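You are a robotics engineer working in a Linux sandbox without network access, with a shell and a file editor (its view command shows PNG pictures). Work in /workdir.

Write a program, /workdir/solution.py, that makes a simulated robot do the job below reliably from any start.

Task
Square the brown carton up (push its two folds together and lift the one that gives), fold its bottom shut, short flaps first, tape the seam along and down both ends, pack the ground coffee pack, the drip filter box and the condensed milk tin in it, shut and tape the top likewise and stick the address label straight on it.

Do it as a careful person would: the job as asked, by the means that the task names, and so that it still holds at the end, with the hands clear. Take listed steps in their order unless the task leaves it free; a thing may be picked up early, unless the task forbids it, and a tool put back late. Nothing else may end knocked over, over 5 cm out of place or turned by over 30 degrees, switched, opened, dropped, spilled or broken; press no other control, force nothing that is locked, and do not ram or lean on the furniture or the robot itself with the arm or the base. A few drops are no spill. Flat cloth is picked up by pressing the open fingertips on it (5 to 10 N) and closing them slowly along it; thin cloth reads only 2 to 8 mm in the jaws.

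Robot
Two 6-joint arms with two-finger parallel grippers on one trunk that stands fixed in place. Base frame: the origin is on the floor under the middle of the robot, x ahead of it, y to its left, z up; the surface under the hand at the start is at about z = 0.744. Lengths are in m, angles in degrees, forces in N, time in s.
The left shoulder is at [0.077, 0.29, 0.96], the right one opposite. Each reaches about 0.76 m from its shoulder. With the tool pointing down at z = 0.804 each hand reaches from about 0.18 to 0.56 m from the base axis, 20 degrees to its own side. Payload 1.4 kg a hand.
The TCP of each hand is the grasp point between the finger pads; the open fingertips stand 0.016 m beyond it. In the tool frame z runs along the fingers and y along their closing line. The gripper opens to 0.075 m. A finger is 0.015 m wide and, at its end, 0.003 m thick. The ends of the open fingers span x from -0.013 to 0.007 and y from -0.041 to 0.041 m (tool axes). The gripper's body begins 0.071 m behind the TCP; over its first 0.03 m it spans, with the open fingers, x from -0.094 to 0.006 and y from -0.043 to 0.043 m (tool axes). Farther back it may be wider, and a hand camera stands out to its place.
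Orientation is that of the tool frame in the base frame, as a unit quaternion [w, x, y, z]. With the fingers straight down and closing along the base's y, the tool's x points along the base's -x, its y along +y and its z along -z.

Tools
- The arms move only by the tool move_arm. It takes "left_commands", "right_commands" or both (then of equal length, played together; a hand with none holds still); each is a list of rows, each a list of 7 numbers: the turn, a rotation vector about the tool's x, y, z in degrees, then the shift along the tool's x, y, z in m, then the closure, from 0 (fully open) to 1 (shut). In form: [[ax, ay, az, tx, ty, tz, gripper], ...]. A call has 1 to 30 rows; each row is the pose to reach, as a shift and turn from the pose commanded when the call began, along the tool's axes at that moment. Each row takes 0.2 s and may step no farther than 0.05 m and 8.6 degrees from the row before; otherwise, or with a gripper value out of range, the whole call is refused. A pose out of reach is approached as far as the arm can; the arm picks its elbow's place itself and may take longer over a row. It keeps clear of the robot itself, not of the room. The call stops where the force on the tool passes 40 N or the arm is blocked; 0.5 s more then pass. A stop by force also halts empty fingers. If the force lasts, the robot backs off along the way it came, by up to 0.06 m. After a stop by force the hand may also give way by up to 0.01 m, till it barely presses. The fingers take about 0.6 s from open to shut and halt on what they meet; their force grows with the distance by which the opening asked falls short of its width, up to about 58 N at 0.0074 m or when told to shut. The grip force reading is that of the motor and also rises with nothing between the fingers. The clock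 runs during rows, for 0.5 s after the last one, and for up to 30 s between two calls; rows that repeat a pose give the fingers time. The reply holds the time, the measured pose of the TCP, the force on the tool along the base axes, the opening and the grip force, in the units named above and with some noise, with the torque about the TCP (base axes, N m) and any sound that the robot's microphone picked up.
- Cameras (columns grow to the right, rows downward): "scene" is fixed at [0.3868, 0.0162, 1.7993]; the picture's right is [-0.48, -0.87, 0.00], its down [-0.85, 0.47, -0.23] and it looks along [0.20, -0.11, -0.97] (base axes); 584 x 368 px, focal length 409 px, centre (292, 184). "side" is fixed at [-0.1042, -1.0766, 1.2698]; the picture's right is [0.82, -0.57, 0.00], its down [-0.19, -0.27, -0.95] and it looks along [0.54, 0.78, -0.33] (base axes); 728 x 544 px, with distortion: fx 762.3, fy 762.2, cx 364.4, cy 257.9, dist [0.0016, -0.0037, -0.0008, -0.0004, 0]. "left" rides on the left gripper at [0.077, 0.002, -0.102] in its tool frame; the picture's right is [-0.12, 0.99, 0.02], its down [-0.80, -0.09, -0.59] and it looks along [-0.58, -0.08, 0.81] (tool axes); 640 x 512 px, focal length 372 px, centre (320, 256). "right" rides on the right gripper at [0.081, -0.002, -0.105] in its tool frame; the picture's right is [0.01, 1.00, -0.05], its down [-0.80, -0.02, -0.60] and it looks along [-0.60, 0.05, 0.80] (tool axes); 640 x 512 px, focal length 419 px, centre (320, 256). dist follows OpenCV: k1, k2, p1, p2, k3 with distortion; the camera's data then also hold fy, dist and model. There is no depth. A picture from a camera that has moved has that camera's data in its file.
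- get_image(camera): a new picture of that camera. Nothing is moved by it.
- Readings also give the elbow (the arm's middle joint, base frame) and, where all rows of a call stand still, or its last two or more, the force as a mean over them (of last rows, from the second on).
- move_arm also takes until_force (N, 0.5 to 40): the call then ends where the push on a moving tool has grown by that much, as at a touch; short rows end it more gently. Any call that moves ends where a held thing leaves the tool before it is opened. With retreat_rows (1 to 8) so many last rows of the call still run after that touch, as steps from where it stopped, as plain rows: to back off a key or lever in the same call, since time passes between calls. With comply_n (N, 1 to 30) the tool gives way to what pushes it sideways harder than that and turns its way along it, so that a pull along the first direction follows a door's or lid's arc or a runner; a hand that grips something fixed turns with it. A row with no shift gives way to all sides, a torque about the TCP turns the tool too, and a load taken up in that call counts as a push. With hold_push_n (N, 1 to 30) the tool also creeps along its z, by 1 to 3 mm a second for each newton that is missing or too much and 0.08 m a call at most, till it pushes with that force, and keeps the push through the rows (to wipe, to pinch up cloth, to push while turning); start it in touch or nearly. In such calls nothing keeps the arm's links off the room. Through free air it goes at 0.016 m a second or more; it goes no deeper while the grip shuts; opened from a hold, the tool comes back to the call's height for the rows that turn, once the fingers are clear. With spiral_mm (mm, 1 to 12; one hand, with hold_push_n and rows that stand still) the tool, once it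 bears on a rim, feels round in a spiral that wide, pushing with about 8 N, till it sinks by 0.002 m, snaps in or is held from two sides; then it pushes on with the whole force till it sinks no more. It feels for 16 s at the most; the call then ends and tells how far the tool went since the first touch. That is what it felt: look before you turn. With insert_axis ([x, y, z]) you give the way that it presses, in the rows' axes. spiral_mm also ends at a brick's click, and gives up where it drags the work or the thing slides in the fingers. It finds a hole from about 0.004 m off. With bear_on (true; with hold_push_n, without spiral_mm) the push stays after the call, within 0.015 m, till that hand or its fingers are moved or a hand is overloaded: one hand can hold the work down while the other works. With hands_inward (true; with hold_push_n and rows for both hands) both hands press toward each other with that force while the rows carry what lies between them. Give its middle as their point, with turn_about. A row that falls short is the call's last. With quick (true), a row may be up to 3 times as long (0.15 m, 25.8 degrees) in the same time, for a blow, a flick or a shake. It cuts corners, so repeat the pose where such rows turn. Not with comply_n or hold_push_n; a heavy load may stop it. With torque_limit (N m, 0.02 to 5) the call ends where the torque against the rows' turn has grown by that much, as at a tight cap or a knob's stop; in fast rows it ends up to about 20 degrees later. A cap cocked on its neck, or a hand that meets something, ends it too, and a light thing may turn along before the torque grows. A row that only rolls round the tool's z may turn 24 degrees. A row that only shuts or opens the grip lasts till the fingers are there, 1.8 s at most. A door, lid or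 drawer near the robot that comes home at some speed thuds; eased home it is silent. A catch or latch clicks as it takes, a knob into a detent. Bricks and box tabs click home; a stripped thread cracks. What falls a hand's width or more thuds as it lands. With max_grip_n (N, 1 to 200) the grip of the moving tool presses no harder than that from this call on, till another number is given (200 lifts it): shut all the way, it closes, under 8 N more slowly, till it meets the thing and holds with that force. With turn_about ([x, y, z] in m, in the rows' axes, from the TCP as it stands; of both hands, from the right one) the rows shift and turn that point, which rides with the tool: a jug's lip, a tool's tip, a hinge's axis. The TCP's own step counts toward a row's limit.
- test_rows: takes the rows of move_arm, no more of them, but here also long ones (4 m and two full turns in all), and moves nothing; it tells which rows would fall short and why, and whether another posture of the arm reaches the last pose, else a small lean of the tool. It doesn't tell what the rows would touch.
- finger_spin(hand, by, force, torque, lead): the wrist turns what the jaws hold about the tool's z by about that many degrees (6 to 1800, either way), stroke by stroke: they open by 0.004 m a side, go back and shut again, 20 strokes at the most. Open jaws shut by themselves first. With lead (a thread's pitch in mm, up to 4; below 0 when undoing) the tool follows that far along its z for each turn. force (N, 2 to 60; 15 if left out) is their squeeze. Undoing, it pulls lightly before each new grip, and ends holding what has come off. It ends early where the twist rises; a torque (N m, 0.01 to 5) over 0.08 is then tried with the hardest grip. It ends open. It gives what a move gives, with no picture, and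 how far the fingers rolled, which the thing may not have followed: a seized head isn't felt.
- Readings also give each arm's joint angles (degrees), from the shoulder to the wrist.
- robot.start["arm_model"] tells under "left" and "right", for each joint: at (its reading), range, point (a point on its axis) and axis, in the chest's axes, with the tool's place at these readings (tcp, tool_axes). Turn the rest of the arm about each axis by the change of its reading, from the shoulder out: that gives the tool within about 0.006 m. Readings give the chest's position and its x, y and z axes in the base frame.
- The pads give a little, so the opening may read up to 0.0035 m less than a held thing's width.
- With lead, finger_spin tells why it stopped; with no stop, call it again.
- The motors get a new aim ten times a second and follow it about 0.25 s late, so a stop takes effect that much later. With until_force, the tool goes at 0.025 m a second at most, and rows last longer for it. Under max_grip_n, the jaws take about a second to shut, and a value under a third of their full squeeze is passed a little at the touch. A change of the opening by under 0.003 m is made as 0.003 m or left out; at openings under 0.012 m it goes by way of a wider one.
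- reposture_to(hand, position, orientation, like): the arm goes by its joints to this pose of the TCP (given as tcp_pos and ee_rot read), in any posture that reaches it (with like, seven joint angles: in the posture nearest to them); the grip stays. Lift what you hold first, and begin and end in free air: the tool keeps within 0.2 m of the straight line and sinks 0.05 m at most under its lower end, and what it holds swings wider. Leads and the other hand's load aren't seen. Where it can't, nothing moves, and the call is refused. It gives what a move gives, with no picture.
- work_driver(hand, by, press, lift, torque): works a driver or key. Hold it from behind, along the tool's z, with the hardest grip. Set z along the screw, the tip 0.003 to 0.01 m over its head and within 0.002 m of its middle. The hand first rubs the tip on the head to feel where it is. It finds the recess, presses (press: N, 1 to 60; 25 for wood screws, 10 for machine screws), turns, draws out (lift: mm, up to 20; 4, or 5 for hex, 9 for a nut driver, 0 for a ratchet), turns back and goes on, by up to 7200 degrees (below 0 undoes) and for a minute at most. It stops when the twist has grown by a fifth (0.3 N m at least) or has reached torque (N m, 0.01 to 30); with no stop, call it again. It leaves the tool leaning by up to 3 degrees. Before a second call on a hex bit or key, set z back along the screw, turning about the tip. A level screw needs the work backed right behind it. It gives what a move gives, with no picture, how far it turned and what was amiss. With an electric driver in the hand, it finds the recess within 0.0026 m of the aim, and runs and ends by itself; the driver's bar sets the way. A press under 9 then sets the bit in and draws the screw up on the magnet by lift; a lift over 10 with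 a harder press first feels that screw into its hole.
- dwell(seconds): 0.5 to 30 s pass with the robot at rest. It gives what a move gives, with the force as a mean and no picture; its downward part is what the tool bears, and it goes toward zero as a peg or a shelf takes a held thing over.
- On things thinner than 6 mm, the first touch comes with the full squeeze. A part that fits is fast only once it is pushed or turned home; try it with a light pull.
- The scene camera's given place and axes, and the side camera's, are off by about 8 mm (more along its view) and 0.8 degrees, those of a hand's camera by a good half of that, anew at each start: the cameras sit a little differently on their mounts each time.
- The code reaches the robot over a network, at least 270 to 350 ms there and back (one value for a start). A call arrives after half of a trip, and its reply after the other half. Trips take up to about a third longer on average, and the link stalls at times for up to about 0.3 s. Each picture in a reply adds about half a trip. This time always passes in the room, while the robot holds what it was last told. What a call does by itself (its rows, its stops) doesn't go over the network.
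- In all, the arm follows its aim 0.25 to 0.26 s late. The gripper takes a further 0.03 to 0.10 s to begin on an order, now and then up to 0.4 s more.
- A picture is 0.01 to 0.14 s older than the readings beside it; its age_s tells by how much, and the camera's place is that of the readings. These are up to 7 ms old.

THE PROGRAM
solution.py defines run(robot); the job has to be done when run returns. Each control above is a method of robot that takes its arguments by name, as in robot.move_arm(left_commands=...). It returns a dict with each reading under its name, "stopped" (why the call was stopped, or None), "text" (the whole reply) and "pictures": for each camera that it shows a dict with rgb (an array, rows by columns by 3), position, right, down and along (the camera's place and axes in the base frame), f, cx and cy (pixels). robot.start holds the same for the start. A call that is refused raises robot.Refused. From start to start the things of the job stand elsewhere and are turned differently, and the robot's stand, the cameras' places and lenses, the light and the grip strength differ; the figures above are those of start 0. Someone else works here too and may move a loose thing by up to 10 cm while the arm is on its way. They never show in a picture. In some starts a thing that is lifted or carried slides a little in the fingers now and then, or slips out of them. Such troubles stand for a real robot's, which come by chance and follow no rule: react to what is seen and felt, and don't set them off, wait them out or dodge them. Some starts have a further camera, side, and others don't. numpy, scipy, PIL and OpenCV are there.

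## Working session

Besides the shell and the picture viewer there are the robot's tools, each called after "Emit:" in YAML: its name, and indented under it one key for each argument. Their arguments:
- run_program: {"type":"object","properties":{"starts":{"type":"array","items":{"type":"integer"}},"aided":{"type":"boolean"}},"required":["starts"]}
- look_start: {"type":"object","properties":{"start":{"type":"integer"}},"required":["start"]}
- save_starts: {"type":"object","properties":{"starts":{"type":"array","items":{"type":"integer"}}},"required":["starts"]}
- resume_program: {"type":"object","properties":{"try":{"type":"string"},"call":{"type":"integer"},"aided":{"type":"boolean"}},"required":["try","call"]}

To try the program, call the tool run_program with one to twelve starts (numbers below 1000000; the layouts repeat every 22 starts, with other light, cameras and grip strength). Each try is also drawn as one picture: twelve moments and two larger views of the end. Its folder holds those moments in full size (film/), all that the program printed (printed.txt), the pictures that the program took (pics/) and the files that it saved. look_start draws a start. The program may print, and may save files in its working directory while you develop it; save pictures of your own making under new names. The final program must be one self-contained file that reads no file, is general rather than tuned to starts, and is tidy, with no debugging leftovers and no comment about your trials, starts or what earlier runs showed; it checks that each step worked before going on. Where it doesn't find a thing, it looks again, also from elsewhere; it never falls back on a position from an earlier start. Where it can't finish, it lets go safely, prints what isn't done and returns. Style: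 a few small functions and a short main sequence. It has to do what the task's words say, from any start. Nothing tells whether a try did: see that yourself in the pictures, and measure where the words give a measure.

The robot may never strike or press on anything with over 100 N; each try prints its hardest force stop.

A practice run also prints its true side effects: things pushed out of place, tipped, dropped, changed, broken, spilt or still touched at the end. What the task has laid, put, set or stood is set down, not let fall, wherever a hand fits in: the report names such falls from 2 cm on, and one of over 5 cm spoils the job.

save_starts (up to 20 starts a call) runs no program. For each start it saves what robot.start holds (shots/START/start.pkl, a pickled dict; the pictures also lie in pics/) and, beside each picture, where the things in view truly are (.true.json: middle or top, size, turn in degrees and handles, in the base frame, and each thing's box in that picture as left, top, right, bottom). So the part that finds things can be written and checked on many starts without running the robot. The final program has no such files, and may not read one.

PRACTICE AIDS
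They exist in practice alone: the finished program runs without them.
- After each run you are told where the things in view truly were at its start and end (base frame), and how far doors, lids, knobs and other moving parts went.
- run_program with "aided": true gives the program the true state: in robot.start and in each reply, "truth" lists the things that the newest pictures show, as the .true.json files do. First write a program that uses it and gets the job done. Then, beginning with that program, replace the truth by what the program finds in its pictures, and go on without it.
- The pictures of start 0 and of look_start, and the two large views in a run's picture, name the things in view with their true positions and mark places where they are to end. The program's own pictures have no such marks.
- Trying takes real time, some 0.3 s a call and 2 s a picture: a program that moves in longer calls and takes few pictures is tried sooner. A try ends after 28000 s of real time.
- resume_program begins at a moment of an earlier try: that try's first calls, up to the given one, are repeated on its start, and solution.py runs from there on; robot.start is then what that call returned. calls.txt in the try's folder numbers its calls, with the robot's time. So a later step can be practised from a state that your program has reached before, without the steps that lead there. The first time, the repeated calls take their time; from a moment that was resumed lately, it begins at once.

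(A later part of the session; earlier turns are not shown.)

Emit:
run_program:
  starts: [136,137,145,167,159,142,143,146,147,148,149,150]
  aided: true

```text
start 136: the program ran to its end; ended at 801 s after 417 calls; force stops 0; side effects: none; picture: runs/085_start136/film.png
truly, at the start (base frame, m): brown carton middle [0.413, -0.104, 0.744], turned -91.0 degrees; ground coffee pack middle [0.312, 0.159, 0.762], turned -53.0 degrees; brown carton inside top [0.368, -0.103, 0.821], turned -91.0 degrees; drip filter box middle [0.447, 0.067, 0.775], turned 153.0 degrees; condensed milk tin middle [0.527, 0.267, 0.773], turned 47.0 degrees; address label middle [0.578, 0.123, 0.817], turned -92.0 degrees; brown carton front bottom flap middle [0.324, -0.103, 0.744], turned to 0.0 degrees (shut 90.0, open 0.0); brown carton left bottom flap middle [0.328, -0.067, 0.75], turned to 0.0 degrees (shut 90.0, open 0.0); brown carton back bottom flap middle [0.321, -0.252, 0.753], turned to 0.0 degrees (shut 90.0, open 0.0); brown carton left wall middle [0.413, -0.069, 0.75], turned to 2.0 degrees (shut 90.0, open 0.0); brown carton back wall middle [0.41, -0.254, 0.753], turned to 178.0 degrees (shut 90.0, open 0.0); brown carton right bottom flap middle [0.325, -0.288, 0.747], turned to -0.0 degrees (shut 90.0, open 0.0); brown carton right wall middle [0.41, -0.289, 0.747], turned to 2.0 degrees (shut 90.0, open 0.0); brown carton left top flap middle [0.498, -0.07, 0.75], turned to 0.0 degrees (shut 90.0, open 0.0); brown carton front top flap middle [0.501, -0.105, 0.744], turned to 0.0 degrees (shut 90.0, open 0.0); brown carton back top flap middle [0.499, -0.255, 0.753], turned to 0.0 degrees (shut 90.0, open 0.0)
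truly, at the end (base frame, m): brown carton middle [0.472, -0.234, 0.795], turned -62.0 degrees; ground coffee pack middle [0.44, -0.251, 0.769], turned -62.0 degrees; brown carton inside top [0.404, -0.27, 0.75], turned -62.0 degrees; drip filter box middle [0.339, -0.229, 0.783], turned 27.0 degrees; condensed milk tin middle [0.334, -0.051, 0.773], turned 37.0 degrees; address label middle [0.578, 0.123, 0.817], turned -92.0 degrees; brown carton left top flap middle [0.352, -0.171, 0.88], turned to 0.5 degrees (shut 90.0, open 0.0); brown carton back top flap middle [0.336, -0.305, 0.883], turned to 0.2 degrees (shut 90.0, open 0.0); brown carton left wall middle [0.352, -0.171, 0.795], turned to 90.3 degrees (shut 90.0, open 0.0); brown carton front top flap middle [0.472, -0.234, 0.883], turned to -0.0 degrees (shut 90.0, open 0.0); brown carton back wall middle [0.336, -0.306, 0.795], turned to 89.7 degrees (shut 90.0, open 0.0); brown carton left bottom flap middle [0.369, -0.205, 0.748], turned to 89.9 degrees (shut 90.0, open 0.0); brown carton right top flap middle [0.456, -0.368, 0.88], turned to 0.7 degrees (shut 90.0, open 0.0); brown carton back bottom flap middle [0.37, -0.288, 0.744], turned to 90.2 degrees (shut 90.0, open 0.0); brown carton front bottom flap middle [0.438, -0.252, 0.744], turned to 90.2 degrees (shut 90.0, open 0.0)
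truly, parts that move: brown carton front bottom flap turns from 90 (shut) to 0 (open) degrees: 0 at the start, -1.3 to 90.3 on the way, 90.2 at the end; brown carton left bottom flap turns from 90 (shut) to 0 (open) degrees: 0 at the start, 0 to 97 on the way, 89.9 at the end; brown carton back bottom flap turns from 90 (shut) to 0 (open) degrees: 0 at the start, -11.5 to 90.3 on the way, 90.2 at the end; brown carton left wall turns from 90 (shut) to 0 (open) degrees: 2 at the start, 2 to 135 on the way, 90.3 at the end; brown carton back wall turns from 90 (shut) to 0 (open) degrees: 178 at the start, 45 to 178 on the way, 89.7 at the end; brown carton right bottom flap turns from 90 (shut) to 0 (open) degrees: -0 at the start, -0 to 90 on the way, 89.9 at the end; brown carton right wall turns from 90 (shut) to 0 (open) degrees: 2 at the start, 2 to 135 on the way, 90.3 at the end; brown carton left top flap turns from 90 (shut) to 0 (open) degrees: 0 at the start, 0 to 1.3 on the way, 0.5 at the end
FAILED the condensed milk tin cannot be brought within reach

start 137: the program ran to its end; ended at 1333 s after 678 calls; force stops 0; side effects: none; picture: runs/085_start137/film.png
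truly, at the start (base frame, m): ground coffee pack middle [0.433, -0.04, 0.77], turned -178.0 degrees; brown carton inside top [0.392, -0.244, 0.826], turned -117.0 degrees; drip filter box middle [0.602, 0.035, 0.783], turned 174.0 degrees; condensed milk tin middle [0.497, 0.081, 0.775], turned -158.0 degrees; address label middle [0.707, -0.139, 0.823], turned -133.0 degrees; brown carton back bottom flap middle [0.284, -0.357, 0.759], turned to 0.0 degrees (shut 90.0, open 0.0); brown carton front bottom flap middle [0.352, -0.224, 0.75], turned to 0.0 degrees (shut 90.0, open 0.0); brown carton back wall middle [0.364, -0.398, 0.759], turned to 178.0 degrees (shut 90.0, open 0.0); brown carton left bottom flap middle [0.372, -0.194, 0.756], turned to 0.0 degrees (shut 90.0, open 0.0); brown carton left wall middle [0.448, -0.233, 0.756], turned to 2.0 degrees (shut 90.0, open 0.0); brown carton right wall middle [0.348, -0.429, 0.752], turned to 2.0 degrees (shut 90.0, open 0.0); brown carton back top flap middle [0.443, -0.438, 0.759], turned to 0.0 degrees (shut 90.0, open 0.0); brown carton front top flap middle [0.511, -0.304, 0.75], turned to 0.0 degrees (shut 90.0, open 0.0); brown carton left top flap middle [0.523, -0.271, 0.756], turned to 0.0 degrees (shut 90.0, open 0.0); brown carton right top flap middle [0.423, -0.468, 0.752], turned to -0.0 degrees (shut 90.0, open 0.0); red tape gun middle [0.196, -0.513, 0.777], turned -16.0 degrees
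truly, at the end (base frame, m): brown carton middle [0.496, -0.181, 0.8], turned -50.0 degrees; ground coffee pack middle [0.469, -0.205, 0.778], turned 128.0 degrees; brown carton inside top [0.438, -0.23, 0.756], turned -50.0 degrees; drip filter box middle [0.367, -0.21, 0.79], turned 40.0 degrees; condensed milk tin middle [0.417, -0.266, 0.78], turned -7.0 degrees; address label middle [0.459, -0.206, 0.853], turned -140.0 degrees; red tape gun middle [0.197, -0.515, 0.777], turned -16.0 degrees; brown carton back top flap middle [0.408, -0.256, 0.851], turned to 90.1 degrees (shut 90.0, open 0.0); brown carton back wall middle [0.379, -0.28, 0.8], turned to 90.5 degrees (shut 90.0, open 0.0); brown carton left top flap middle [0.391, -0.174, 0.847], turned to 89.8 degrees (shut 90.0, open 0.0); brown carton left wall middle [0.366, -0.145, 0.8], turned to 89.5 degrees (shut 90.0, open 0.0); brown carton right top flap middle [0.485, -0.287, 0.847], turned to 89.8 degrees (shut 90.0, open 0.0)
truly, parts that move: brown carton back bottom flap turns from 90 (shut) to 0 (open) degrees: 0 at the start, -12.8 to 90 on the way, 90 at the end; brown carton front bottom flap turns from 90 (shut) to 0 (open) degrees: 0 at the start, -0.5 to 90.3 on the way, 90 at the end; brown carton back wall turns from 90 (shut) to 0 (open) degrees: 178 at the start, 45 to 178 on the way, 90.5 at the end; brown carton left bottom flap turns from 90 (shut) to 0 (open) degrees: 0 at the start, 0 to 97.7 on the way, 89.7 at the end; brown carton left wall turns from 90 (shut) to 0 (open) degrees: 2 at the start, 2 to 135 on the way, 89.5 at the end; brown carton right wall turns from 90 (shut) to 0 (open) degrees: 2 at the start, 2 to 135 on the way, 89.5 at the end; brown carton back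 top flap turns from 90 (shut) to 0 (open) degrees: 0 at the start, -1.4 to 90.3 on the way, 90.1 at the end; brown carton front top flap turns from 90 (shut) to 0 (open) degrees: 0 at the start, -13.2 to 89.8 on the way, 89.8 at the end

start 145: the program ran to its end; ended at 430 s after 217 calls; force stops 0; side effects: none; picture: runs/085_start145/film.png
truly, at the start (base frame, m): brown carton middle [0.291, -0.195, 0.737], turned -116.0 degrees; ground coffee pack middle [0.36, -0.034, 0.755], turned -65.0 degrees; brown carton inside top [0.251, -0.175, 0.814], turned -116.0 degrees; drip filter box middle [0.635, 0.054, 0.769], turned 20.0 degrees; condensed milk tin middle [0.455, 0.061, 0.765], turned 61.0 degrees; address label middle [0.618, -0.157, 0.811], turned -129.0 degrees; brown carton back wall middle [0.225, -0.329, 0.747], turned to 178.0 degrees (shut 90.0, open 0.0); brown carton back top flap middle [0.304, -0.369, 0.747], turned to 0.0 degrees (shut 90.0, open 0.0); brown carton front top flap middle [0.371, -0.234, 0.737], turned to 0.0 degrees (shut 90.0, open 0.0); brown carton left wall middle [0.307, -0.163, 0.744], turned to 2.0 degrees (shut 90.0, open 0.0); brown carton left top flap middle [0.383, -0.201, 0.744], turned to 0.0 degrees (shut 90.0, open 0.0); brown carton right wall middle [0.209, -0.361, 0.74], turned to 2.0 degrees (shut 90.0, open 0.0); brown carton right top flap middle [0.285, -0.398, 0.74], turned to -0.0 degrees (shut 90.0, open 0.0); brown carton left bottom flap middle [0.231, -0.126, 0.744], turned to 0.0 degrees (shut 90.0, open 0.0); brown carton back bottom flap middle [0.145, -0.29, 0.747], turned to 0.0 degrees (shut 90.0, open 0.0); brown carton front bottom flap middle [0.212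, -0.155, 0.737], turned to 0.0 degrees (shut 90.0, open 0.0)
truly, at the end (base frame, m): brown carton middle [0.291, -0.195, 0.737], turned -116.0 degrees; ground coffee pack middle [0.523, 0.163, 0.755], turned -20.0 degrees; brown carton inside top [0.251, -0.175, 0.814], turned -116.0 degrees; drip filter box middle [0.635, 0.054, 0.769], turned 20.0 degrees; condensed milk tin middle [0.657, 0.133, 0.765], turned -163.0 degrees; address label middle [0.618, -0.157, 0.811], turned -129.0 degrees; brown carton left wall middle [0.307, -0.163, 0.744], turned to 2.0 degrees (shut 90.0, open 0.0); brown carton left bottom flap middle [0.231, -0.126, 0.744], turned to 0.0 degrees (shut 90.0, open 0.0); brown carton left top flap middle [0.383, -0.201, 0.744], turned to 0.0 degrees (shut 90.0, open 0.0); brown carton front bottom flap middle [0.212, -0.155, 0.737], turned to 0.0 degrees (shut 90.0, open 0.0); brown carton front top flap middle [0.371, -0.234, 0.737], turned to 0.0 degrees (shut 90.0, open 0.0); brown carton back wall middle [0.225, -0.329, 0.747], turned to 178.0 degrees (shut 90.0, open 0.0); brown carton right wall middle [0.209, -0.361, 0.74], turned to 2.0 degrees (shut 90.0, open 0.0); brown carton back bottom flap middle [0.145, -0.29, 0.747], turned to 0.0 degrees (shut 90.0, open 0.0); brown carton back top flap middle [0.304, -0.369, 0.747], turned to 0.0 degrees (shut 90.0, open 0.0); brown carton right bottom flap middle [0.133, -0.323, 0.74], turned to -0.0 degrees (shut 90.0, open 0.0)
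truly, parts that move: brown carton back wall turns from 90 (shut) to 0 (open) degrees: 178 at the start, 178 to 178 on the way, 178 at the end; brown carton back top flap turns from 90 (shut) to 0 (open) degrees: 0 at the start, 0 to 0 on the way, 0 at the end; brown carton front top flap turns from 90 (shut) to 0 (open) degrees: 0 at the start, 0 to 0 on the way, 0 at the end; brown carton left wall turns from 90 (shut) to 0 (open) degrees: 2 at the start, 2 to 2 on the way, 2 at the end; brown carton left top flap turns from 90 (shut) to 0 (open) degrees: 0 at the start, 0 to 0 on the way, 0 at the end; brown carton right wall turns from 90 (shut) to 0 (open) degrees: 2 at the start, 2 to 2 on the way, 2 at the end; brown carton right top flap turns from 90 (shut) to 0 (open) degrees: -0 at the start, -0 to -0 on the way, -0 at the end; brown carton left bottom flap turns from 90 (shut) to 0 (open) degrees: 0 at the start, 0 to 0 on the way, 0 at the end
FAILED a pose was out of reach

start 167: the program ran to its end; ended at 416 s after 220 calls; force stops 0; side effects: none; picture: runs/085_start167/film.png
truly, at the start (base frame, m): brown carton middle [0.291, -0.195, 0.737], turned -116.0 degrees; ground coffee pack middle [0.36, -0.034, 0.755], turned -65.0 degrees; brown carton inside top [0.251, -0.175, 0.814], turned -116.0 degrees; drip filter box middle [0.635, 0.054, 0.769], turned 20.0 degrees; condensed milk tin middle [0.455, 0.061, 0.765], turned 61.0 degrees; address label middle [0.618, -0.157, 0.811], turned -129.0 degrees; brown carton back wall middle [0.225, -0.329, 0.747], turned to 178.0 degrees (shut 90.0, open 0.0); brown carton back top flap middle [0.304, -0.369, 0.747], turned to 0.0 degrees (shut 90.0, open 0.0);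 brown carton front top flap middle [0.371, -0.234, 0.737], turned to 0.0 degrees (shut 90.0, open 0.0); brown carton left wall middle [0.307, -0.163, 0.744], turned to 2.0 degrees (shut 90.0, open 0.0); brown carton left top flap middle [0.383, -0.201, 0.744], turned to 0.0 degrees (shut 90.0, open 0.0); brown carton right wall middle [0.209, -0.361, 0.74], turned to 2.0 degrees (shut 90.0, open 0.0); brown carton right top flap middle [0.285, -0.398, 0.74], turned to -0.0 degrees (shut 90.0, open 0.0); brown carton back bottom flap middle [0.145, -0.29, 0.747], turned to 0.0 degrees (shut 90.0, open 0.0); brown carton front bottom flap middle [0.212, -0.155, 0.737], turned to 0.0 degrees (shut 90.0, open 0.0); brown carton left bottom flap middle [0.231, -0.126, 0.744], turned to 0.0 degrees (shut 90.0, open 0.0)
truly, at the end (base frame, m): brown carton middle [0.291, -0.195, 0.737], turned -116.0 degrees; ground coffee pack middle [0.578, 0.163, 0.755], turned -60.0 degrees; brown carton inside top [0.251, -0.175, 0.814], turned -116.0 degrees; drip filter box middle [0.635, 0.054, 0.769], turned 20.0 degrees; condensed milk tin middle [0.481, 0.163, 0.765], turned 61.0 degrees; address label middle [0.618, -0.157, 0.811], turned -129.0 degrees; brown carton left wall middle [0.307, -0.163, 0.744], turned to 2.0 degrees (shut 90.0, open 0.0); brown carton left bottom flap middle [0.231, -0.126, 0.744], turned to 0.0 degrees (shut 90.0, open 0.0); brown carton left top flap middle [0.383, -0.201, 0.744], turned to 0.0 degrees (shut 90.0, open 0.0); brown carton front bottom flap middle [0.212, -0.155, 0.737], turned to 0.0 degrees (shut 90.0, open 0.0); brown carton back wall middle [0.225, -0.329, 0.747], turned to 178.0 degrees (shut 90.0, open 0.0); brown carton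 right wall middle [0.209, -0.361, 0.74], turned to 2.0 degrees (shut 90.0, open 0.0); brown carton front top flap middle [0.371, -0.234, 0.737], turned to 0.0 degrees (shut 90.0, open 0.0); brown carton back top flap middle [0.304, -0.369, 0.747], turned to 0.0 degrees (shut 90.0, open 0.0); brown carton back bottom flap middle [0.145, -0.29, 0.747], turned to 0.0 degrees (shut 90.0, open 0.0); brown carton right top flap middle [0.285, -0.398, 0.74], turned to -0.0 degrees (shut 90.0, open 0.0)
truly, parts that move: brown carton back wall turns from 90 (shut) to 0 (open) degrees: 178 at the start, 178 to 178 on the way, 178 at the end; brown carton back top flap turns from 90 (shut) to 0 (open) degrees: 0 at the start, 0 to 0 on the way, 0 at the end; brown carton front top flap turns from 90 (shut) to 0 (open) degrees: 0 at the start, 0 to 0 on the way, 0 at the end; brown carton left wall turns from 90 (shut) to 0 (open) degrees: 2 at the start, 2 to 2 on the way, 2 at the end; brown carton left top flap turns from 90 (shut) to 0 (open) degrees: 0 at the start, 0 to 0 on the way, 0 at the end; brown carton right wall turns from 90 (shut) to 0 (open) degrees: 2 at the start, 2 to 2 on the way, 2 at the end; brown carton right top flap turns from 90 (shut) to 0 (open) degrees: -0 at the start, -0 to -0 on the way, -0 at the end; brown carton back bottom flap turns from 90 (shut) to 0 (open) degrees: 0 at the start, 0 to 0 on the way, 0 at the end
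FAILED a pose was out of reach

start 159: the program ran to its end; ended at 1426 s after 687 calls; force stops 1, the hardest at 40 N; side effects: none; picture: runs/085_start159/film.png
truly, at the start (base frame, m): ground coffee pack middle [0.433, -0.04, 0.77], turned -178.0 degrees; brown carton inside top [0.392, -0.244, 0.826], turned -117.0 degrees; drip filter box middle [0.602, 0.035, 0.783], turned 174.0 degrees; condensed milk tin middle [0.497, 0.081, 0.775], turned -158.0 degrees; address label middle [0.707, -0.139, 0.823], turned -133.0 degrees; brown carton back bottom flap middle [0.284, -0.357, 0.759], turned to 0.0 degrees (shut 90.0, open 0.0); brown carton front bottom flap middle [0.352, -0.224, 0.75], turned to 0.0 degrees (shut 90.0, open 0.0); brown carton left bottom flap middle [0.372, -0.194, 0.756], turned to 0.0 degrees (shut 90.0, open 0.0); brown carton right bottom flap middle [0.272, -0.39, 0.752], turned to -0.0 degrees (shut 90.0, open 0.0); brown carton back wall middle [0.364, -0.398, 0.759], turned to 178.0 degrees (shut 90.0, open 0.0); brown carton left wall middle [0.448, -0.233, 0.756], turned to 2.0 degrees (shut 90.0, open 0.0); brown carton right wall middle [0.348, -0.429, 0.752], turned to 2.0 degrees (shut 90.0, open 0.0); brown carton back top flap middle [0.443, -0.438, 0.759], turned to 0.0 degrees (shut 90.0, open 0.0); red tape gun middle [0.196, -0.513, 0.777], turned -16.0 degrees; brown carton front top flap middle [0.511, -0.304, 0.75], turned to 0.0 degrees (shut 90.0, open 0.0); brown carton left top flap middle [0.523, -0.271, 0.756], turned to 0.0 degrees (shut 90.0, open 0.0)
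truly, at the end (base frame, m): brown carton middle [0.509, -0.217, 0.8], turned -52.0 degrees; ground coffee pack middle [0.481, -0.235, 0.778], turned 127.0 degrees; brown carton inside top [0.448, -0.264, 0.756], turned -52.0 degrees; drip filter box middle [0.381, -0.236, 0.79], turned 37.0 degrees; condensed milk tin middle [0.426, -0.294, 0.78], turned 75.0 degrees; address label middle [0.47, -0.245, 0.853], turned -142.0 degrees; red tape gun middle [0.196, -0.519, 0.777], turned -13.0 degrees; brown carton back top flap middle [0.418, -0.289, 0.851], turned to 90.0 degrees (shut 90.0, open 0.0); brown carton back wall middle [0.388, -0.313, 0.8], turned to 90.4 degrees (shut 90.0, open 0.0); brown carton left top flap middle [0.403, -0.207, 0.847], turned to 89.7 degrees (shut 90.0, open 0.0); brown carton right top flap middle [0.494, -0.323, 0.847], turned to 89.7 degrees (shut 90.0, open 0.0); brown carton left wall middle [0.379, -0.177, 0.8], turned to 89.6 degrees (shut 90.0, open 0.0)
truly, parts that move: brown carton back bottom flap turns from 90 (shut) to 0 (open) degrees: 0 at the start, -11.5 to 90 on the way, 90 at the end; brown carton front bottom flap turns from 90 (shut) to 0 (open) degrees: 0 at the start, -0.4 to 90.3 on the way, 90 at the end; brown carton left bottom flap turns from 90 (shut) to 0 (open) degrees: 0 at the start, 0 to 91.7 on the way, 89.7 at the end; brown carton right bottom flap turns from 90 (shut) to 0 (open) degrees: -0 at the start, -0 to 90.5 on the way, 89.7 at the end; brown carton back wall turns from 90 (shut) to 0 (open) degrees: 178 at the start, 45 to 178 on the way, 90.4 at the end; brown carton left wall turns from 90 (shut) to 0 (open) degrees: 2 at the start, 2 to 135 on the way, 89.6 at the end; brown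 carton right wall turns from 90 (shut) to 0 (open) degrees: 2 at the start, 2 to 135 on the way, 89.6 at the end; brown carton back top flap turns from 90 (shut) to 0 (open) degrees: 0 at the start, -2.9 to 90.3 on the way, 90 at the end

start 142: the program ran to its end; ended at 1366 s after 661 calls; force stops 0; side effects: none; picture: runs/085_start142/film.png
truly, at the start (base frame, m): brown carton middle [0.413, 0.036, 0.738], turned -72.0 degrees; ground coffee pack middle [0.295, 0.343, 0.756], turned 103.0 degrees; brown carton inside top [0.371, 0.023, 0.814], turned -72.0 degrees; drip filter box middle [0.357, 0.188, 0.767], turned 4.0 degrees; condensed milk tin middle [0.413, 0.403, 0.763], turned 115.0 degrees; address label middle [0.564, 0.277, 0.811], turned -87.0 degrees; brown carton left bottom flap middle [0.322, 0.044, 0.744], turned to 0.0 degrees (shut 90.0, open 0.0); brown carton front bottom flap middle [0.328, 0.009, 0.738], turned to 0.0 degrees (shut 90.0, open 0.0); brown carton left wall middle [0.402, 0.07, 0.744], turned to 2.0 degrees (shut 90.0, open 0.0); brown carton back bottom flap middle [0.374, -0.134, 0.747], turned to 0.0 degrees (shut 90.0, open 0.0); brown carton right bottom flap middle [0.388, -0.166, 0.74], turned to -0.0 degrees (shut 90.0, open 0.0); brown carton back wall middle [0.459, -0.107, 0.747], turned to 178.0 degrees (shut 90.0, open 0.0); brown carton left top flap middle [0.483, 0.095, 0.744], turned to 0.0 degrees (shut 90.0, open 0.0); label feeder middle [0.59, 0.279, 0.773], turned -87.0 degrees; brown carton front top flap middle [0.498, 0.063, 0.738], turned to 0.0 degrees (shut 90.0, open 0.0); brown carton right wall middle [0.469, -0.14, 0.74], turned to 2.0 degrees (shut 90.0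, open 0.0)
truly, at the end (base frame, m): brown carton middle [0.527, -0.093, 0.788], turned -99.0 degrees; ground coffee pack middle [0.493, -0.092, 0.764], turned -101.0 degrees; brown carton inside top [0.451, -0.082, 0.744], turned -99.0 degrees; drip filter box middle [0.424, -0.014, 0.775], turned 170.0 degrees; condensed milk tin middle [0.411, -0.087, 0.769], turned 20.0 degrees; address label middle [0.479, -0.087, 0.841], turned 171.0 degrees; brown carton right top flap middle [0.439, -0.155, 0.835], turned to 89.9 degrees (shut 90.0, open 0.0); brown carton right wall middle [0.434, -0.193, 0.788], turned to 89.5 degrees (shut 90.0, open 0.0); brown carton left top flap middle [0.462, -0.009, 0.835], turned to 89.9 degrees (shut 90.0, open 0.0); brown carton back top flap middle [0.412, -0.077, 0.839], turned to 90.2 degrees (shut 90.0, open 0.0); brown carton back wall middle [0.375, -0.071, 0.788], turned to 90.5 degrees (shut 90.0, open 0.0); brown carton left wall middle [0.467, 0.028, 0.788], turned to 89.5 degrees (shut 90.0, open 0.0); brown carton front top flap middle [0.489, -0.088, 0.839], turned to 90.2 degrees (shut 90.0, open 0.0); brown carton right bottom flap middle [0.439, -0.155, 0.741], turned to 89.7 degrees (shut 90.0, open 0.0); red tape gun middle [0.487, -0.347, 0.765], turned -5.0 degrees
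truly, parts that move: brown carton left bottom flap turns from 90 (shut) to 0 (open) degrees: 0 at the start, 0 to 100.5 on the way, 89.7 at the end; brown carton front bottom flap turns from 90 (shut) to 0 (open) degrees: 0 at the start, -1.5 to 90.3 on the way, 90 at the end; brown carton left wall turns from 90 (shut) to 0 (open) degrees: 2 at the start, 2 to 135 on the way, 89.5 at the end; brown carton back bottom flap turns from 90 (shut) to 0 (open) degrees: 0 at the start, -11.3 to 90.3 on the way, 90 at the end; brown carton right bottom flap turns from 90 (shut) to 0 (open) degrees: -0 at the start, -0 to 90 on the way, 89.7 at the end; brown carton back wall turns from 90 (shut) to 0 (open) degrees: 178 at the start, 45 to 178 on the way, 90.5 at the end; brown carton left top flap turns from 90 (shut) to 0 (open) degrees: 0 at the start, 0 to 103 on the way, 89.9 at the end; brown carton front top flap turns from 90 (shut) to 0 (open) degrees: 0 at the start, -11.3 to 90.3 on the way, 90.2 at the end

start 143: the program ran to its end; ended at 1359 s after 640 calls; force stops 0; side effects: none; picture: runs/085_start143/film.png
truly, at the start (base frame, m): brown carton middle [0.456, -0.176, 0.734], turned -5.0 degrees; ground coffee pack middle [0.495, 0.18, 0.755], turned 177.0 degrees; brown carton inside top [0.452, -0.221, 0.811], turned -5.0 degrees; drip filter box middle [0.476, 0.062, 0.769], turned -18.0 degrees; condensed milk tin middle [0.458, 0.314, 0.76], turned -136.0 degrees; address label middle [0.68, 0.145, 0.808], turned -82.0 degrees; brown carton left wall middle [0.421, -0.173, 0.741], turned to 2.0 degrees (shut 90.0, open 0.0); brown carton left bottom flap middle [0.414, -0.258, 0.741], turned to 0.0 degrees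 (shut 90.0, open 0.0); brown carton left top flap middle [0.428, -0.089, 0.741], turned to 0.0 degrees (shut 90.0, open 0.0); brown carton front bottom flap middle [0.449, -0.265, 0.734], turned to 0.0 degrees (shut 90.0, open 0.0); brown carton front top flap middle [0.464, -0.088, 0.734], turned to 0.0 degrees (shut 90.0, open 0.0); brown carton back wall middle [0.606, -0.189, 0.743], turned to 178.0 degrees (shut 90.0, open 0.0); brown carton back bottom flap middle [0.598, -0.278, 0.743], turned to 0.0 degrees (shut 90.0, open 0.0); brown carton back top flap middle [0.613, -0.1, 0.743], turned to 0.0 degrees (shut 90.0, open 0.0); brown carton right bottom flap middle [0.633, -0.277, 0.737], turned to -0.0 degrees (shut 90.0, open 0.0); red tape gun middle [0.515, -0.49, 0.761], turned -43.0 degrees
truly, at the end (base frame, m): brown carton middle [0.513, -0.151, 0.785], turned -98.0 degrees; ground coffee pack middle [0.476, -0.153, 0.762], turned -97.0 degrees; brown carton inside top [0.436, -0.141, 0.74], turned -98.0 degrees; drip filter box middle [0.415, -0.073, 0.776], turned 81.0 degrees; condensed milk tin middle [0.401, -0.145, 0.766], turned 130.0 degrees; address label middle [0.468, -0.138, 0.837], turned 173.0 degrees; brown carton right top flap middle [0.426, -0.215, 0.832], turned to 89.9 degrees (shut 90.0, open 0.0); brown carton left top flap middle [0.446, -0.068, 0.832], turned to 89.9 degrees (shut 90.0, open 0.0); brown carton right wall middle [0.422, -0.252, 0.785], turned to 89.6 degrees (shut 90.0, open 0.0); brown carton back top flap middle [0.398, -0.137, 0.835], turned to 90.2 degrees (shut 90.0, open 0.0); brown carton left wall middle [0.451, -0.031, 0.785], turned to 89.6 degrees (shut 90.0, open 0.0); brown carton back wall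 middle [0.36, -0.132, 0.785], turned to 90.4 degrees (shut 90.0, open 0.0)
truly, parts that move: brown carton left wall turns from 90 (shut) to 0 (open) degrees: 2 at the start, 2 to 135 on the way, 89.6 at the end; brown carton left bottom flap turns from 90 (shut) to 0 (open) degrees: 0 at the start, 0 to 97.4 on the way, 89.7 at the end; brown carton left top flap turns from 90 (shut) to 0 (open) degrees: 0 at the start, 0 to 98 on the way, 89.9 at the end; brown carton front bottom flap turns from 90 (shut) to 0 (open) degrees: 0 at the start, -0.7 to 90.3 on the way, 90 at the end; brown carton front top flap turns from 90 (shut) to 0 (open) degrees: 0 at the start, -13 to 90.3 on the way, 90.2 at the end; brown carton back wall turns from 90 (shut) to 0 (open) degrees: 178 at the start, 45 to 178 on the way, 90.4 at the end; brown carton back bottom flap turns from 90 (shut) to 0 (open) degrees: 0 at the start, -12.9 to 90.3 on the way, 90 at the end; brown carton back top flap turns from 90 (shut) to 0 (open) degrees: 0 at the start, -3.9 to 90.3 on the way, 90.2 at the end

start 146: the program ran to its end; ended at 1358 s after 691 calls; force stops 0; side effects: none; picture: runs/085_start146/film.png
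truly, at the start (base frame, m): brown carton middle [0.474, -0.182, 0.734], turned -99.0 degrees; ground coffee pack middle [0.47, 0.109, 0.754], turned 81.0 degrees; brown carton inside top [0.43, -0.175, 0.811], turned -99.0 degrees; drip filter box middle [0.556, 0.037, 0.769], turned -172.0 degrees; condensed milk tin middle [0.577, 0.234, 0.762], turned -134.0 degrees; address label middle [0.71, 0.072, 0.808], turned -97.0 degrees; brown carton left bottom flap middle [0.396, -0.134, 0.741], turned to 0.0 degrees (shut 90.0, open 0.0); brown carton front bottom flap middle [0.386, -0.168, 0.734], turned to 0.0 degrees (shut 90.0, open 0.0); brown carton back bottom flap middle [0.363, -0.316, 0.743], turned to 0.0 degrees (shut 90.0, open 0.0); brown carton left wall middle [0.479, -0.147, 0.741], turned to 2.0 degrees (shut 90.0, open 0.0); brown carton right bottom flap middle [0.361, -0.352, 0.737], turned to -0.0 degrees (shut 90.0, open 0.0); brown carton back wall middle [0.451, -0.33, 0.743], turned to 178.0 degrees (shut 90.0, open 0.0); brown carton right wall middle [0.445, -0.365, 0.737], turned to 2.0 degrees (shut 90.0, open 0.0); brown carton left top flap middle [0.563, -0.161, 0.741], turned to 0.0 degrees (shut 90.0, open 0.0); brown carton front top flap middle [0.562, -0.196, 0.734], turned to 0.0 degrees (shut 90.0, open 0.0); brown carton back top flap middle [0.538, -0.344, 0.743], turned to 0.0 degrees (shut 90.0, open 0.0)
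truly, at the end (base frame, m): brown carton middle [0.495, -0.2, 0.785], turned -52.0 degrees; ground coffee pack middle [0.468, -0.226, 0.761], turned 127.0 degrees; brown carton inside top [0.434, -0.247, 0.74], turned -52.0 degrees; drip filter box middle [0.36, -0.219, 0.776], turned 36.0 degrees; condensed milk tin middle [0.412, -0.28, 0.768], turned -85.0 degrees; address label middle [0.461, -0.225, 0.837], turned -142.0 degrees; brown carton back top flap middle [0.404, -0.271, 0.835], turned to 90.2 degrees (shut 90.0, open 0.0); brown carton back wall middle [0.374, -0.295, 0.785], turned to 90.5 degrees (shut 90.0, open 0.0); brown carton left top flap middle [0.389, -0.189, 0.832], turned to 89.9 degrees (shut 90.0, open 0.0); brown carton right top flap middle [0.479, -0.306, 0.832], turned to 89.9 degrees (shut 90.0, open 0.0); brown carton front top flap middle [0.464, -0.223, 0.835], turned to 90.2 degrees (shut 90.0, open 0.0); brown carton left wall middle [0.366, -0.159, 0.785], turned to 89.5 degrees (shut 90.0, open 0.0); brown carton back bottom flap middle [0.404, -0.271, 0.734], turned to 90.0 degrees (shut 90.0, open 0.0); brown carton right wall middle [0.502, -0.336, 0.785], turned to 89.5 degrees (shut 90.0, open 0.0); brown carton left bottom flap middle [0.389, -0.189, 0.738], turned to 89.7 degrees (shut 90.0, open 0.0); brown carton right bottom flap middle [0.479, -0.306, 0.738], turned to 89.7 degrees (shut 90.0, open 0.0)
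truly, parts that move: brown carton left bottom flap turns from 90 (shut) to 0 (open) degrees: 0 at the start, 0 to 100.7 on the way, 89.7 at the end; brown carton front bottom flap turns from 90 (shut) to 0 (open) degrees: 0 at the start, -1.5 to 90.3 on the way, 90 at the end; brown carton back bottom flap turns from 90 (shut) to 0 (open) degrees: 0 at the start, -11.5 to 90.3 on the way, 90 at the end; brown carton left wall turns from 90 (shut) to 0 (open) degrees: 2 at the start, 2 to 135 on the way, 89.5 at the end; brown carton right bottom flap turns from 90 (shut) to 0 (open) degrees: -0 at the start, -0 to 90 on the way, 89.7 at the end; brown carton back wall turns from 90 (shut) to 0 (open) degrees: 178 at the start, 45 to 178 on the way, 90.5 at the end; brown carton right wall turns from 90 (shut) to 0 (open) degrees: 2 at the start, 2 to 135 on the way, 89.5 at the end; brown carton left top flap turns from 90 (shut) to 0 (open) degrees: 0 at the start, -0.7 to 103.9 on the way, 89.9 at the end

start 147: the program ran to its end; ended at 1589 s after 768 calls; force stops 0; side effects: none; picture: runs/085_start147/film.png
truly, at the start (base frame, m): brown carton middle [0.484, -0.062, 0.746], turned -56.0 degrees; ground coffee pack middle [0.43, 0.165, 0.766], turned -48.0 degrees; brown carton inside top [0.447, -0.087, 0.823], turned -56.0 degrees; drip filter box middle [0.498, 0.355, 0.779], turned -136.0 degrees; condensed milk tin middle [0.552, 0.242, 0.774], turned 164.0 degrees; address label middle [0.677, 0.185, 0.82], turned -93.0 degrees; brown carton left bottom flap middle [0.394, -0.081, 0.753], turned to 0.0 degrees (shut 90.0, open 0.0); brown carton front bottom flap middle [0.41, -0.112, 0.746], turned to 0.0 degrees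 (shut 90.0, open 0.0); brown carton left wall middle [0.464, -0.033, 0.753], turned to 2.0 degrees (shut 90.0, open 0.0); brown carton left top flap middle [0.534, 0.015, 0.753], turned to 0.0 degrees (shut 90.0, open 0.0); brown carton back bottom flap middle [0.495, -0.236, 0.755], turned to 0.0 degrees (shut 90.0, open 0.0); brown carton front top flap middle [0.557, -0.012, 0.746], turned to 0.0 degrees (shut 90.0, open 0.0); brown carton right bottom flap middle [0.518, -0.263, 0.749], turned to -0.0 degrees (shut 90.0, open 0.0); brown carton back wall middle [0.568, -0.186, 0.755], turned to 178.0 degrees (shut 90.0, open 0.0)
truly, at the end (base frame, m): brown carton middle [0.507, -0.095, 0.797], turned -100.0 degrees; ground coffee pack middle [0.472, -0.09, 0.774], turned 79.0 degrees; brown carton inside top [0.432, -0.081, 0.752], turned -100.0 degrees; drip filter box middle [0.404, -0.012, 0.786], turned 80.0 degrees; condensed milk tin middle [0.393, -0.086, 0.78], turned 52.0 degrees; address label middle [0.466, -0.081, 0.849], turned 171.0 degrees; brown carton left top flap middle [0.444, -0.009, 0.844], turned to 89.9 degrees (shut 90.0, open 0.0); brown carton back top flap middle [0.393, -0.075, 0.847], turned to 90.2 degrees (shut 90.0, open 0.0); brown carton right top flap middle [0.419, -0.154, 0.844], turned to 89.9 degrees (shut 90.0, open 0.0); brown carton right wall middle [0.412, -0.191, 0.797], turned to 89.8 degrees (shut 90.0, open 0.0); brown carton back wall middle [0.356, -0.068, 0.797], turned to 90.2 degrees (shut 90.0, open 0.0); brown carton left wall middle [0.451, 0.029, 0.797], turned to 89.8 degrees (shut 90.0, open 0.0); brown carton front top flap middle [0.47, -0.088, 0.847], turned to 90.2 degrees (shut 90.0, open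 0.0); red tape gun middle [0.503, -0.411, 0.773], turned -40.0 degrees; brown carton left bottom flap middle [0.444, -0.009, 0.75], turned to 89.7 degrees (shut 90.0, open 0.0); brown carton right bottom flap middle [0.419, -0.154, 0.75], turned to 89.7 degrees (shut 90.0, open 0.0)
truly, parts that move: brown carton left bottom flap turns from 90 (shut) to 0 (open) degrees: 0 at the start, 0 to 92.9 on the way, 89.7 at the end; brown carton front bottom flap turns from 90 (shut) to 0 (open) degrees: 0 at the start, -0.6 to 90.3 on the way, 90 at the end; brown carton left wall turns from 90 (shut) to 0 (open) degrees: 2 at the start, 2 to 135 on the way, 89.8 at the end; brown carton left top flap turns from 90 (shut) to 0 (open) degrees: 0 at the start, -0.6 to 94.1 on the way, 89.9 at the end; brown carton back bottom flap turns from 90 (shut) to 0 (open) degrees: 0 at the start, -11.3 to 90.3 on the way, 90 at the end; brown carton front top flap turns from 90 (shut) to 0 (open) degrees: 0 at the start, -12.7 to 90.3 on the way, 90.2 at the end; brown carton right bottom flap turns from 90 (shut) to 0 (open) degrees: -0 at the start, -0 to 90.8 on the way, 89.7 at the end; brown carton back wall turns from 90 (shut) to 0 (open) degrees: 178 at the start, 45 to 178 on the way, 90.2 at the end

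start 148: the program ran to its end; ended at 1321 s after 667 calls; force stops 0; side effects: none; picture: runs/085_start148/film.png
truly, at the start (base frame, m): brown carton middle [0.436, -0.097, 0.736], turned -79.0 degrees; ground coffee pack middle [0.423, 0.283, 0.755], turned -97.0 degrees; brown carton inside top [0.392, -0.106, 0.813], turned -79.0 degrees; drip filter box middle [0.523, 0.223, 0.767], turned 29.0 degrees; condensed milk tin middle [0.456, 0.076, 0.765], turned 147.0 degrees; address label middle [0.669, 0.129, 0.81], turned -115.0 degrees; brown carton left bottom flap middle [0.346, -0.08, 0.743], turned to 0.0 degrees (shut 90.0, open 0.0); brown carton front bottom flap middle [0.349, -0.115, 0.736], turned to 0.0 degrees (shut 90.0, open 0.0); brown carton left wall middle [0.429, -0.063, 0.743], turned to 2.0 degrees (shut 90.0, open 0.0); brown carton back bottom flap middle [0.379, -0.262, 0.745], turned to 0.0 degrees (shut 90.0, open 0.0); brown carton back wall middle [0.466, -0.244, 0.745], turned to 178.0 degrees (shut 90.0, open 0.0); brown carton right bottom flap middle [0.39, -0.296, 0.739], turned to -0.0 degrees (shut 90.0, open 0.0); brown carton left top flap middle [0.512, -0.046, 0.743], turned to 0.0 degrees (shut 90.0, open 0.0); brown carton front top flap middle [0.523, -0.08, 0.736], turned to 0.0 degrees (shut 90.0, open 0.0); brown carton right wall middle [0.473, -0.279, 0.739], turned to 2.0 degrees (shut 90.0, open 0.0); brown carton back top flap middle [0.553, -0.227, 0.745], turned to 0.0 degrees (shut 90.0, open 0.0)
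truly, at the end (base frame, m): brown carton middle [0.525, -0.209, 0.787], turned -78.0 degrees; ground coffee pack middle [0.49, -0.216, 0.762], turned 102.0 degrees; brown carton inside top [0.45, -0.225, 0.742], turned -78.0 degrees; drip filter box middle [0.406, -0.169, 0.774], turned -169.0 degrees; condensed milk tin middle [0.417, -0.246, 0.771], turned -37.0 degrees; address label middle [0.476, -0.218, 0.839], turned -167.0 degrees; brown carton back top flap middle [0.413, -0.234, 0.837], turned to 90.2 degrees (shut 90.0, open 0.0); brown carton right top flap middle [0.465, -0.297, 0.834], turned to 89.9 degrees (shut 90.0, open 0.0); brown carton back wall middle [0.375, -0.242, 0.787], turned to 90.4 degrees (shut 90.0, open 0.0); brown carton right wall middle [0.473, -0.335, 0.787], turned to 89.6 degrees (shut 90.0, open 0.0); brown carton front top flap middle [0.488, -0.217, 0.837], turned to 90.2 degrees (shut 90.0, open 0.0); brown carton left top flap middle [0.435, -0.153, 0.834], turned to 89.9 degrees (shut 90.0, open 0.0); brown carton back bottom flap middle [0.413, -0.234, 0.736], turned to 90.0 degrees (shut 90.0, open 0.0); brown carton right bottom flap middle [0.465, -0.297, 0.74], turned to 89.7 degrees (shut 90.0, open 0.0); brown carton left wall middle [0.427, -0.116, 0.787], turned to 89.6 degrees (shut 90.0, open 0.0)
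truly, parts that move: brown carton left bottom flap turns from 90 (shut) to 0 (open) degrees: 0 at the start, 0 to 96.8 on the way, 89.7 at the end; brown carton front bottom flap turns from 90 (shut) to 0 (open) degrees: 0 at the start, -0.9 to 90.3 on the way, 90 at the end; brown carton left wall turns from 90 (shut) to 0 (open) degrees: 2 at the start, 2 to 135 on the way, 89.6 at the end; brown carton back bottom flap turns from 90 (shut) to 0 (open) degrees: 0 at the start, -10.9 to 90.3 on the way, 90 at the end; brown carton back wall turns from 90 (shut) to 0 (open) degrees: 178 at the start, 45 to 178 on the way, 90.4 at the end; brown carton right bottom flap turns from 90 (shut) to 0 (open) degrees: -0 at the start, -0 to 90 on the way, 89.7 at the end; brown carton left top flap turns from 90 (shut) to 0 (open) degrees: 0 at the start, -0.5 to 96 on the way, 89.9 at the end; brown carton front top flap turns from 90 (shut) to 0 (open) degrees: 0 at the start, -11.6 to 90.3 on the way, 90.2 at the end

start 149: the program ran to its end; ended at 1214 s after 607 calls; force stops 0; side effects: none; picture: runs/085_start149/film.png
truly, at the start (base frame, m): brown carton middle [0.48, -0.105, 0.738], turned -97.0 degrees; ground coffee pack middle [0.375, 0.138, 0.755], turned 78.0 degrees; brown carton inside top [0.435, -0.099, 0.814], turned -97.0 degrees; drip filter box middle [0.534, 0.084, 0.768], turned 177.0 degrees; condensed milk tin middle [0.467, 0.259, 0.766], turned 166.0 degrees; address label middle [0.639, 0.089, 0.811], turned -97.0 degrees; brown carton front bottom flap middle [0.392, -0.094, 0.738], turned to 0.0 degrees (shut 90.0, open 0.0); brown carton left bottom flap middle [0.4, -0.06, 0.744], turned to 0.0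 degrees (shut 90.0, open 0.0); brown carton back bottom flap middle [0.374, -0.243, 0.747], turned to 0.0 degrees (shut 90.0, open 0.0); brown carton left wall middle [0.484, -0.07, 0.744], turned to 2.0 degrees (shut 90.0, open 0.0); brown carton right bottom flap middle [0.373, -0.278, 0.74], turned to -0.0 degrees (shut 90.0, open 0.0); brown carton back wall middle [0.462, -0.253, 0.747], turned to 178.0 degrees (shut 90.0, open 0.0); brown carton right wall middle [0.458, -0.288, 0.74], turned to 2.0 degrees (shut 90.0, open 0.0); brown carton left top flap middle [0.568, -0.08, 0.744], turned to 0.0 degrees (shut 90.0, open 0.0); brown carton front top flap middle [0.568, -0.115, 0.738], turned to 0.0 degrees (shut 90.0, open 0.0); brown carton back top flap middle [0.55, -0.264, 0.747], turned to 0.0 degrees (shut 90.0, open 0.0)
truly, at the end (base frame, m): brown carton middle [0.501, -0.195, 0.788], turned -51.0 degrees; ground coffee pack middle [0.471, -0.216, 0.762], turned -53.0 degrees; brown carton inside top [0.441, -0.243, 0.744], turned -51.0 degrees; drip filter box middle [0.372, -0.215, 0.775], turned 39.0 degrees; condensed milk tin middle [0.42, -0.276, 0.771], turned 100.0 degrees; address label middle [0.466, -0.222, 0.841], turned -141.0 degrees; brown carton back top flap middle [0.411, -0.268, 0.839], turned to 90.2 degrees (shut 90.0, open 0.0); brown carton back wall middle [0.382, -0.292, 0.788], turned to 90.3 degrees (shut 90.0, open 0.0); brown carton left top flap middle [0.395, -0.186, 0.835], turned to 89.9 degrees (shut 90.0, open 0.0); brown carton right top flap middle [0.487, -0.301, 0.835], turned to 89.9 degrees (shut 90.0, open 0.0); brown carton front top flap middle [0.471, -0.219, 0.839], turned to 90.3 degrees (shut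 90.0, open 0.0); brown carton left wall middle [0.371, -0.156, 0.788], turned to 89.7 degrees (shut 90.0, open 0.0); brown carton back bottom flap middle [0.411, -0.268, 0.738], turned to 90.0 degrees (shut 90.0, open 0.0); brown carton right wall middle [0.511, -0.331, 0.788], turned to 89.7 degrees (shut 90.0, open 0.0); brown carton left bottom flap middle [0.395, -0.186, 0.741], turned to 89.7 degrees (shut 90.0, open 0.0); red tape gun middle [0.475, -0.526, 0.765], turned 16.0 degrees
truly, parts that move: brown carton front bottom flap turns from 90 (shut) to 0 (open) degrees: 0 at the start, -0.7 to 90.3 on the way, 90 at the end; brown carton left bottom flap turns from 90 (shut) to 0 (open) degrees: 0 at the start, 0 to 95.9 on the way, 89.7 at the end; brown carton back bottom flap turns from 90 (shut) to 0 (open) degrees: 0 at the start, -11.5 to 90.3 on the way, 90 at the end; brown carton left wall turns from 90 (shut) to 0 (open) degrees: 2 at the start, 2 to 135 on the way, 89.7 at the end; brown carton right bottom flap turns from 90 (shut) to 0 (open) degrees: -0 at the start, -0 to 90 on the way, 89.7 at the end; brown carton back wall turns from 90 (shut) to 0 (open) degrees: 178 at the start, 45 to 178 on the way, 90.3 at the end; brown carton right wall turns from 90 (shut) to 0 (open) degrees: 2 at the start, 2 to 135 on the way, 89.7 at the end; brown carton left top flap turns from 90 (shut) to 0 (open) degrees: 0 at the start, -0.7 to 97.5 on the way, 89.9 at the end

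start 150: the program ran to its end; ended at 1303 s after 615 calls; force stops 0; side effects: none; picture: runs/085_start150/film.png
truly, at the start (base frame, m): brown carton middle [0.459, -0.114, 0.733], turned -81.0 degrees; ground coffee pack middle [0.484, 0.262, 0.752], turned 146.0 degrees; brown carton inside top [0.415, -0.121, 0.809], turned -81.0 degrees; drip filter box middle [0.456, 0.131, 0.763], turned -86.0 degrees; condensed milk tin middle [0.604, 0.228, 0.758], turned -127.0 degrees; address label middle [0.674, 0.119, 0.806], turned -95.0 degrees; brown carton left bottom flap middle [0.37, -0.092, 0.739], turned to 0.0 degrees (shut 90.0, open 0.0); brown carton front bottom flap middle [0.371, -0.128, 0.733], turned to 0.0 degrees (shut 90.0, open 0.0); brown carton left wall middle [0.454, -0.079, 0.739], turned to 2.0 degrees (shut 90.0, open 0.0); brown carton back bottom flap middle [0.394, -0.276, 0.742], turned to 0.0 degrees (shut 90.0, open 0.0); brown carton right bottom flap middle [0.403, -0.31, 0.735], turned to -0.0 degrees (shut 90.0, open 0.0); brown carton back wall middle [0.482, -0.262, 0.742], turned to 178.0 degrees (shut 90.0, open 0.0); brown carton left top flap middle [0.538, -0.067, 0.739], turned to 0.0 degrees (shut 90.0, open 0.0); brown carton right wall middle [0.487, -0.297, 0.735], turned to 2.0 degrees (shut 90.0, open 0.0); brown carton front top flap middle [0.547, -0.101, 0.733], turned to 0.0 degrees (shut 90.0, open 0.0); brown carton back top flap middle [0.569, -0.249, 0.742], turned to 0.0 degrees (shut 90.0, open 0.0)
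truly, at the end (base frame, m): brown carton middle [0.493, -0.197, 0.783], turned -52.0 degrees; ground coffee pack middle [0.468, -0.226, 0.759], turned -52.0 degrees; brown carton inside top [0.432, -0.245, 0.739], turned -52.0 degrees; drip filter box middle [0.361, -0.219, 0.77], turned -142.0 degrees; condensed milk tin middle [0.412, -0.277, 0.763], turned 150.0 degrees; address label middle [0.456, -0.223, 0.836], turned -142.0 degrees; brown carton back top flap middle [0.403, -0.27, 0.834], turned to 90.2 degrees (shut 90.0, open 0.0); brown carton back wall middle [0.373, -0.294, 0.783], turned to 90.5 degrees (shut 90.0, open 0.0); brown carton left top flap middle [0.387, -0.188, 0.83], turned to 89.9 degrees (shut 90.0, open 0.0); brown carton right top flap middle [0.478, -0.303, 0.83], turned to 89.9 degrees (shut 90.0, open 0.0); brown carton front top flap middle [0.463, -0.221, 0.834], turned to 90.2 degrees (shut 90.0, open 0.0); brown carton left wall middle [0.363, -0.158, 0.783], turned to 89.5 degrees (shut 90.0, open 0.0); brown carton back bottom flap middle [0.403, -0.27, 0.733], turned to 90.0 degrees (shut 90.0, open 0.0); brown carton right wall middle [0.502, -0.333, 0.783], turned to 89.5 degrees (shut 90.0, open 0.0); brown carton left bottom flap middle [0.387, -0.188, 0.736], turned to 89.7 degrees (shut 90.0, open 0.0); brown carton right bottom flap middle [0.478, -0.303, 0.736], turned to 89.7 degrees (shut 90.0, open 0.0)
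truly, parts that move: brown carton left bottom flap turns from 90 (shut) to 0 (open) degrees: 0 at the start, 0 to 99.6 on the way, 89.7 at the end; brown carton front bottom flap turns from 90 (shut) to 0 (open) degrees: 0 at the start, -1.5 to 90.3 on the way, 90 at the end; brown carton left wall turns from 90 (shut) to 0 (open) degrees: 2 at the start, 2 to 135 on the way, 89.5 at the end; brown carton back bottom flap turns from 90 (shut) to 0 (open) degrees: 0 at the start, -10.8 to 90.3 on the way, 90 at the end; brown carton right bottom flap turns from 90 (shut) to 0 (open) degrees: -0 at the start, -0 to 90.2 on the way, 89.7 at the end; brown carton back wall turns from 90 (shut) to 0 (open) degrees: 178 at the start, 45 to 178 on the way, 90.5 at the end; brown carton left top flap turns from 90 (shut) to 0 (open) degrees: 0 at the start, 0 to 98.1 on the way, 89.9 at the end; brown carton right wall turns from 90 (shut) to 0 (open) degrees: 2 at the start, 2 to 135 on the way, 89.5 at the end
```

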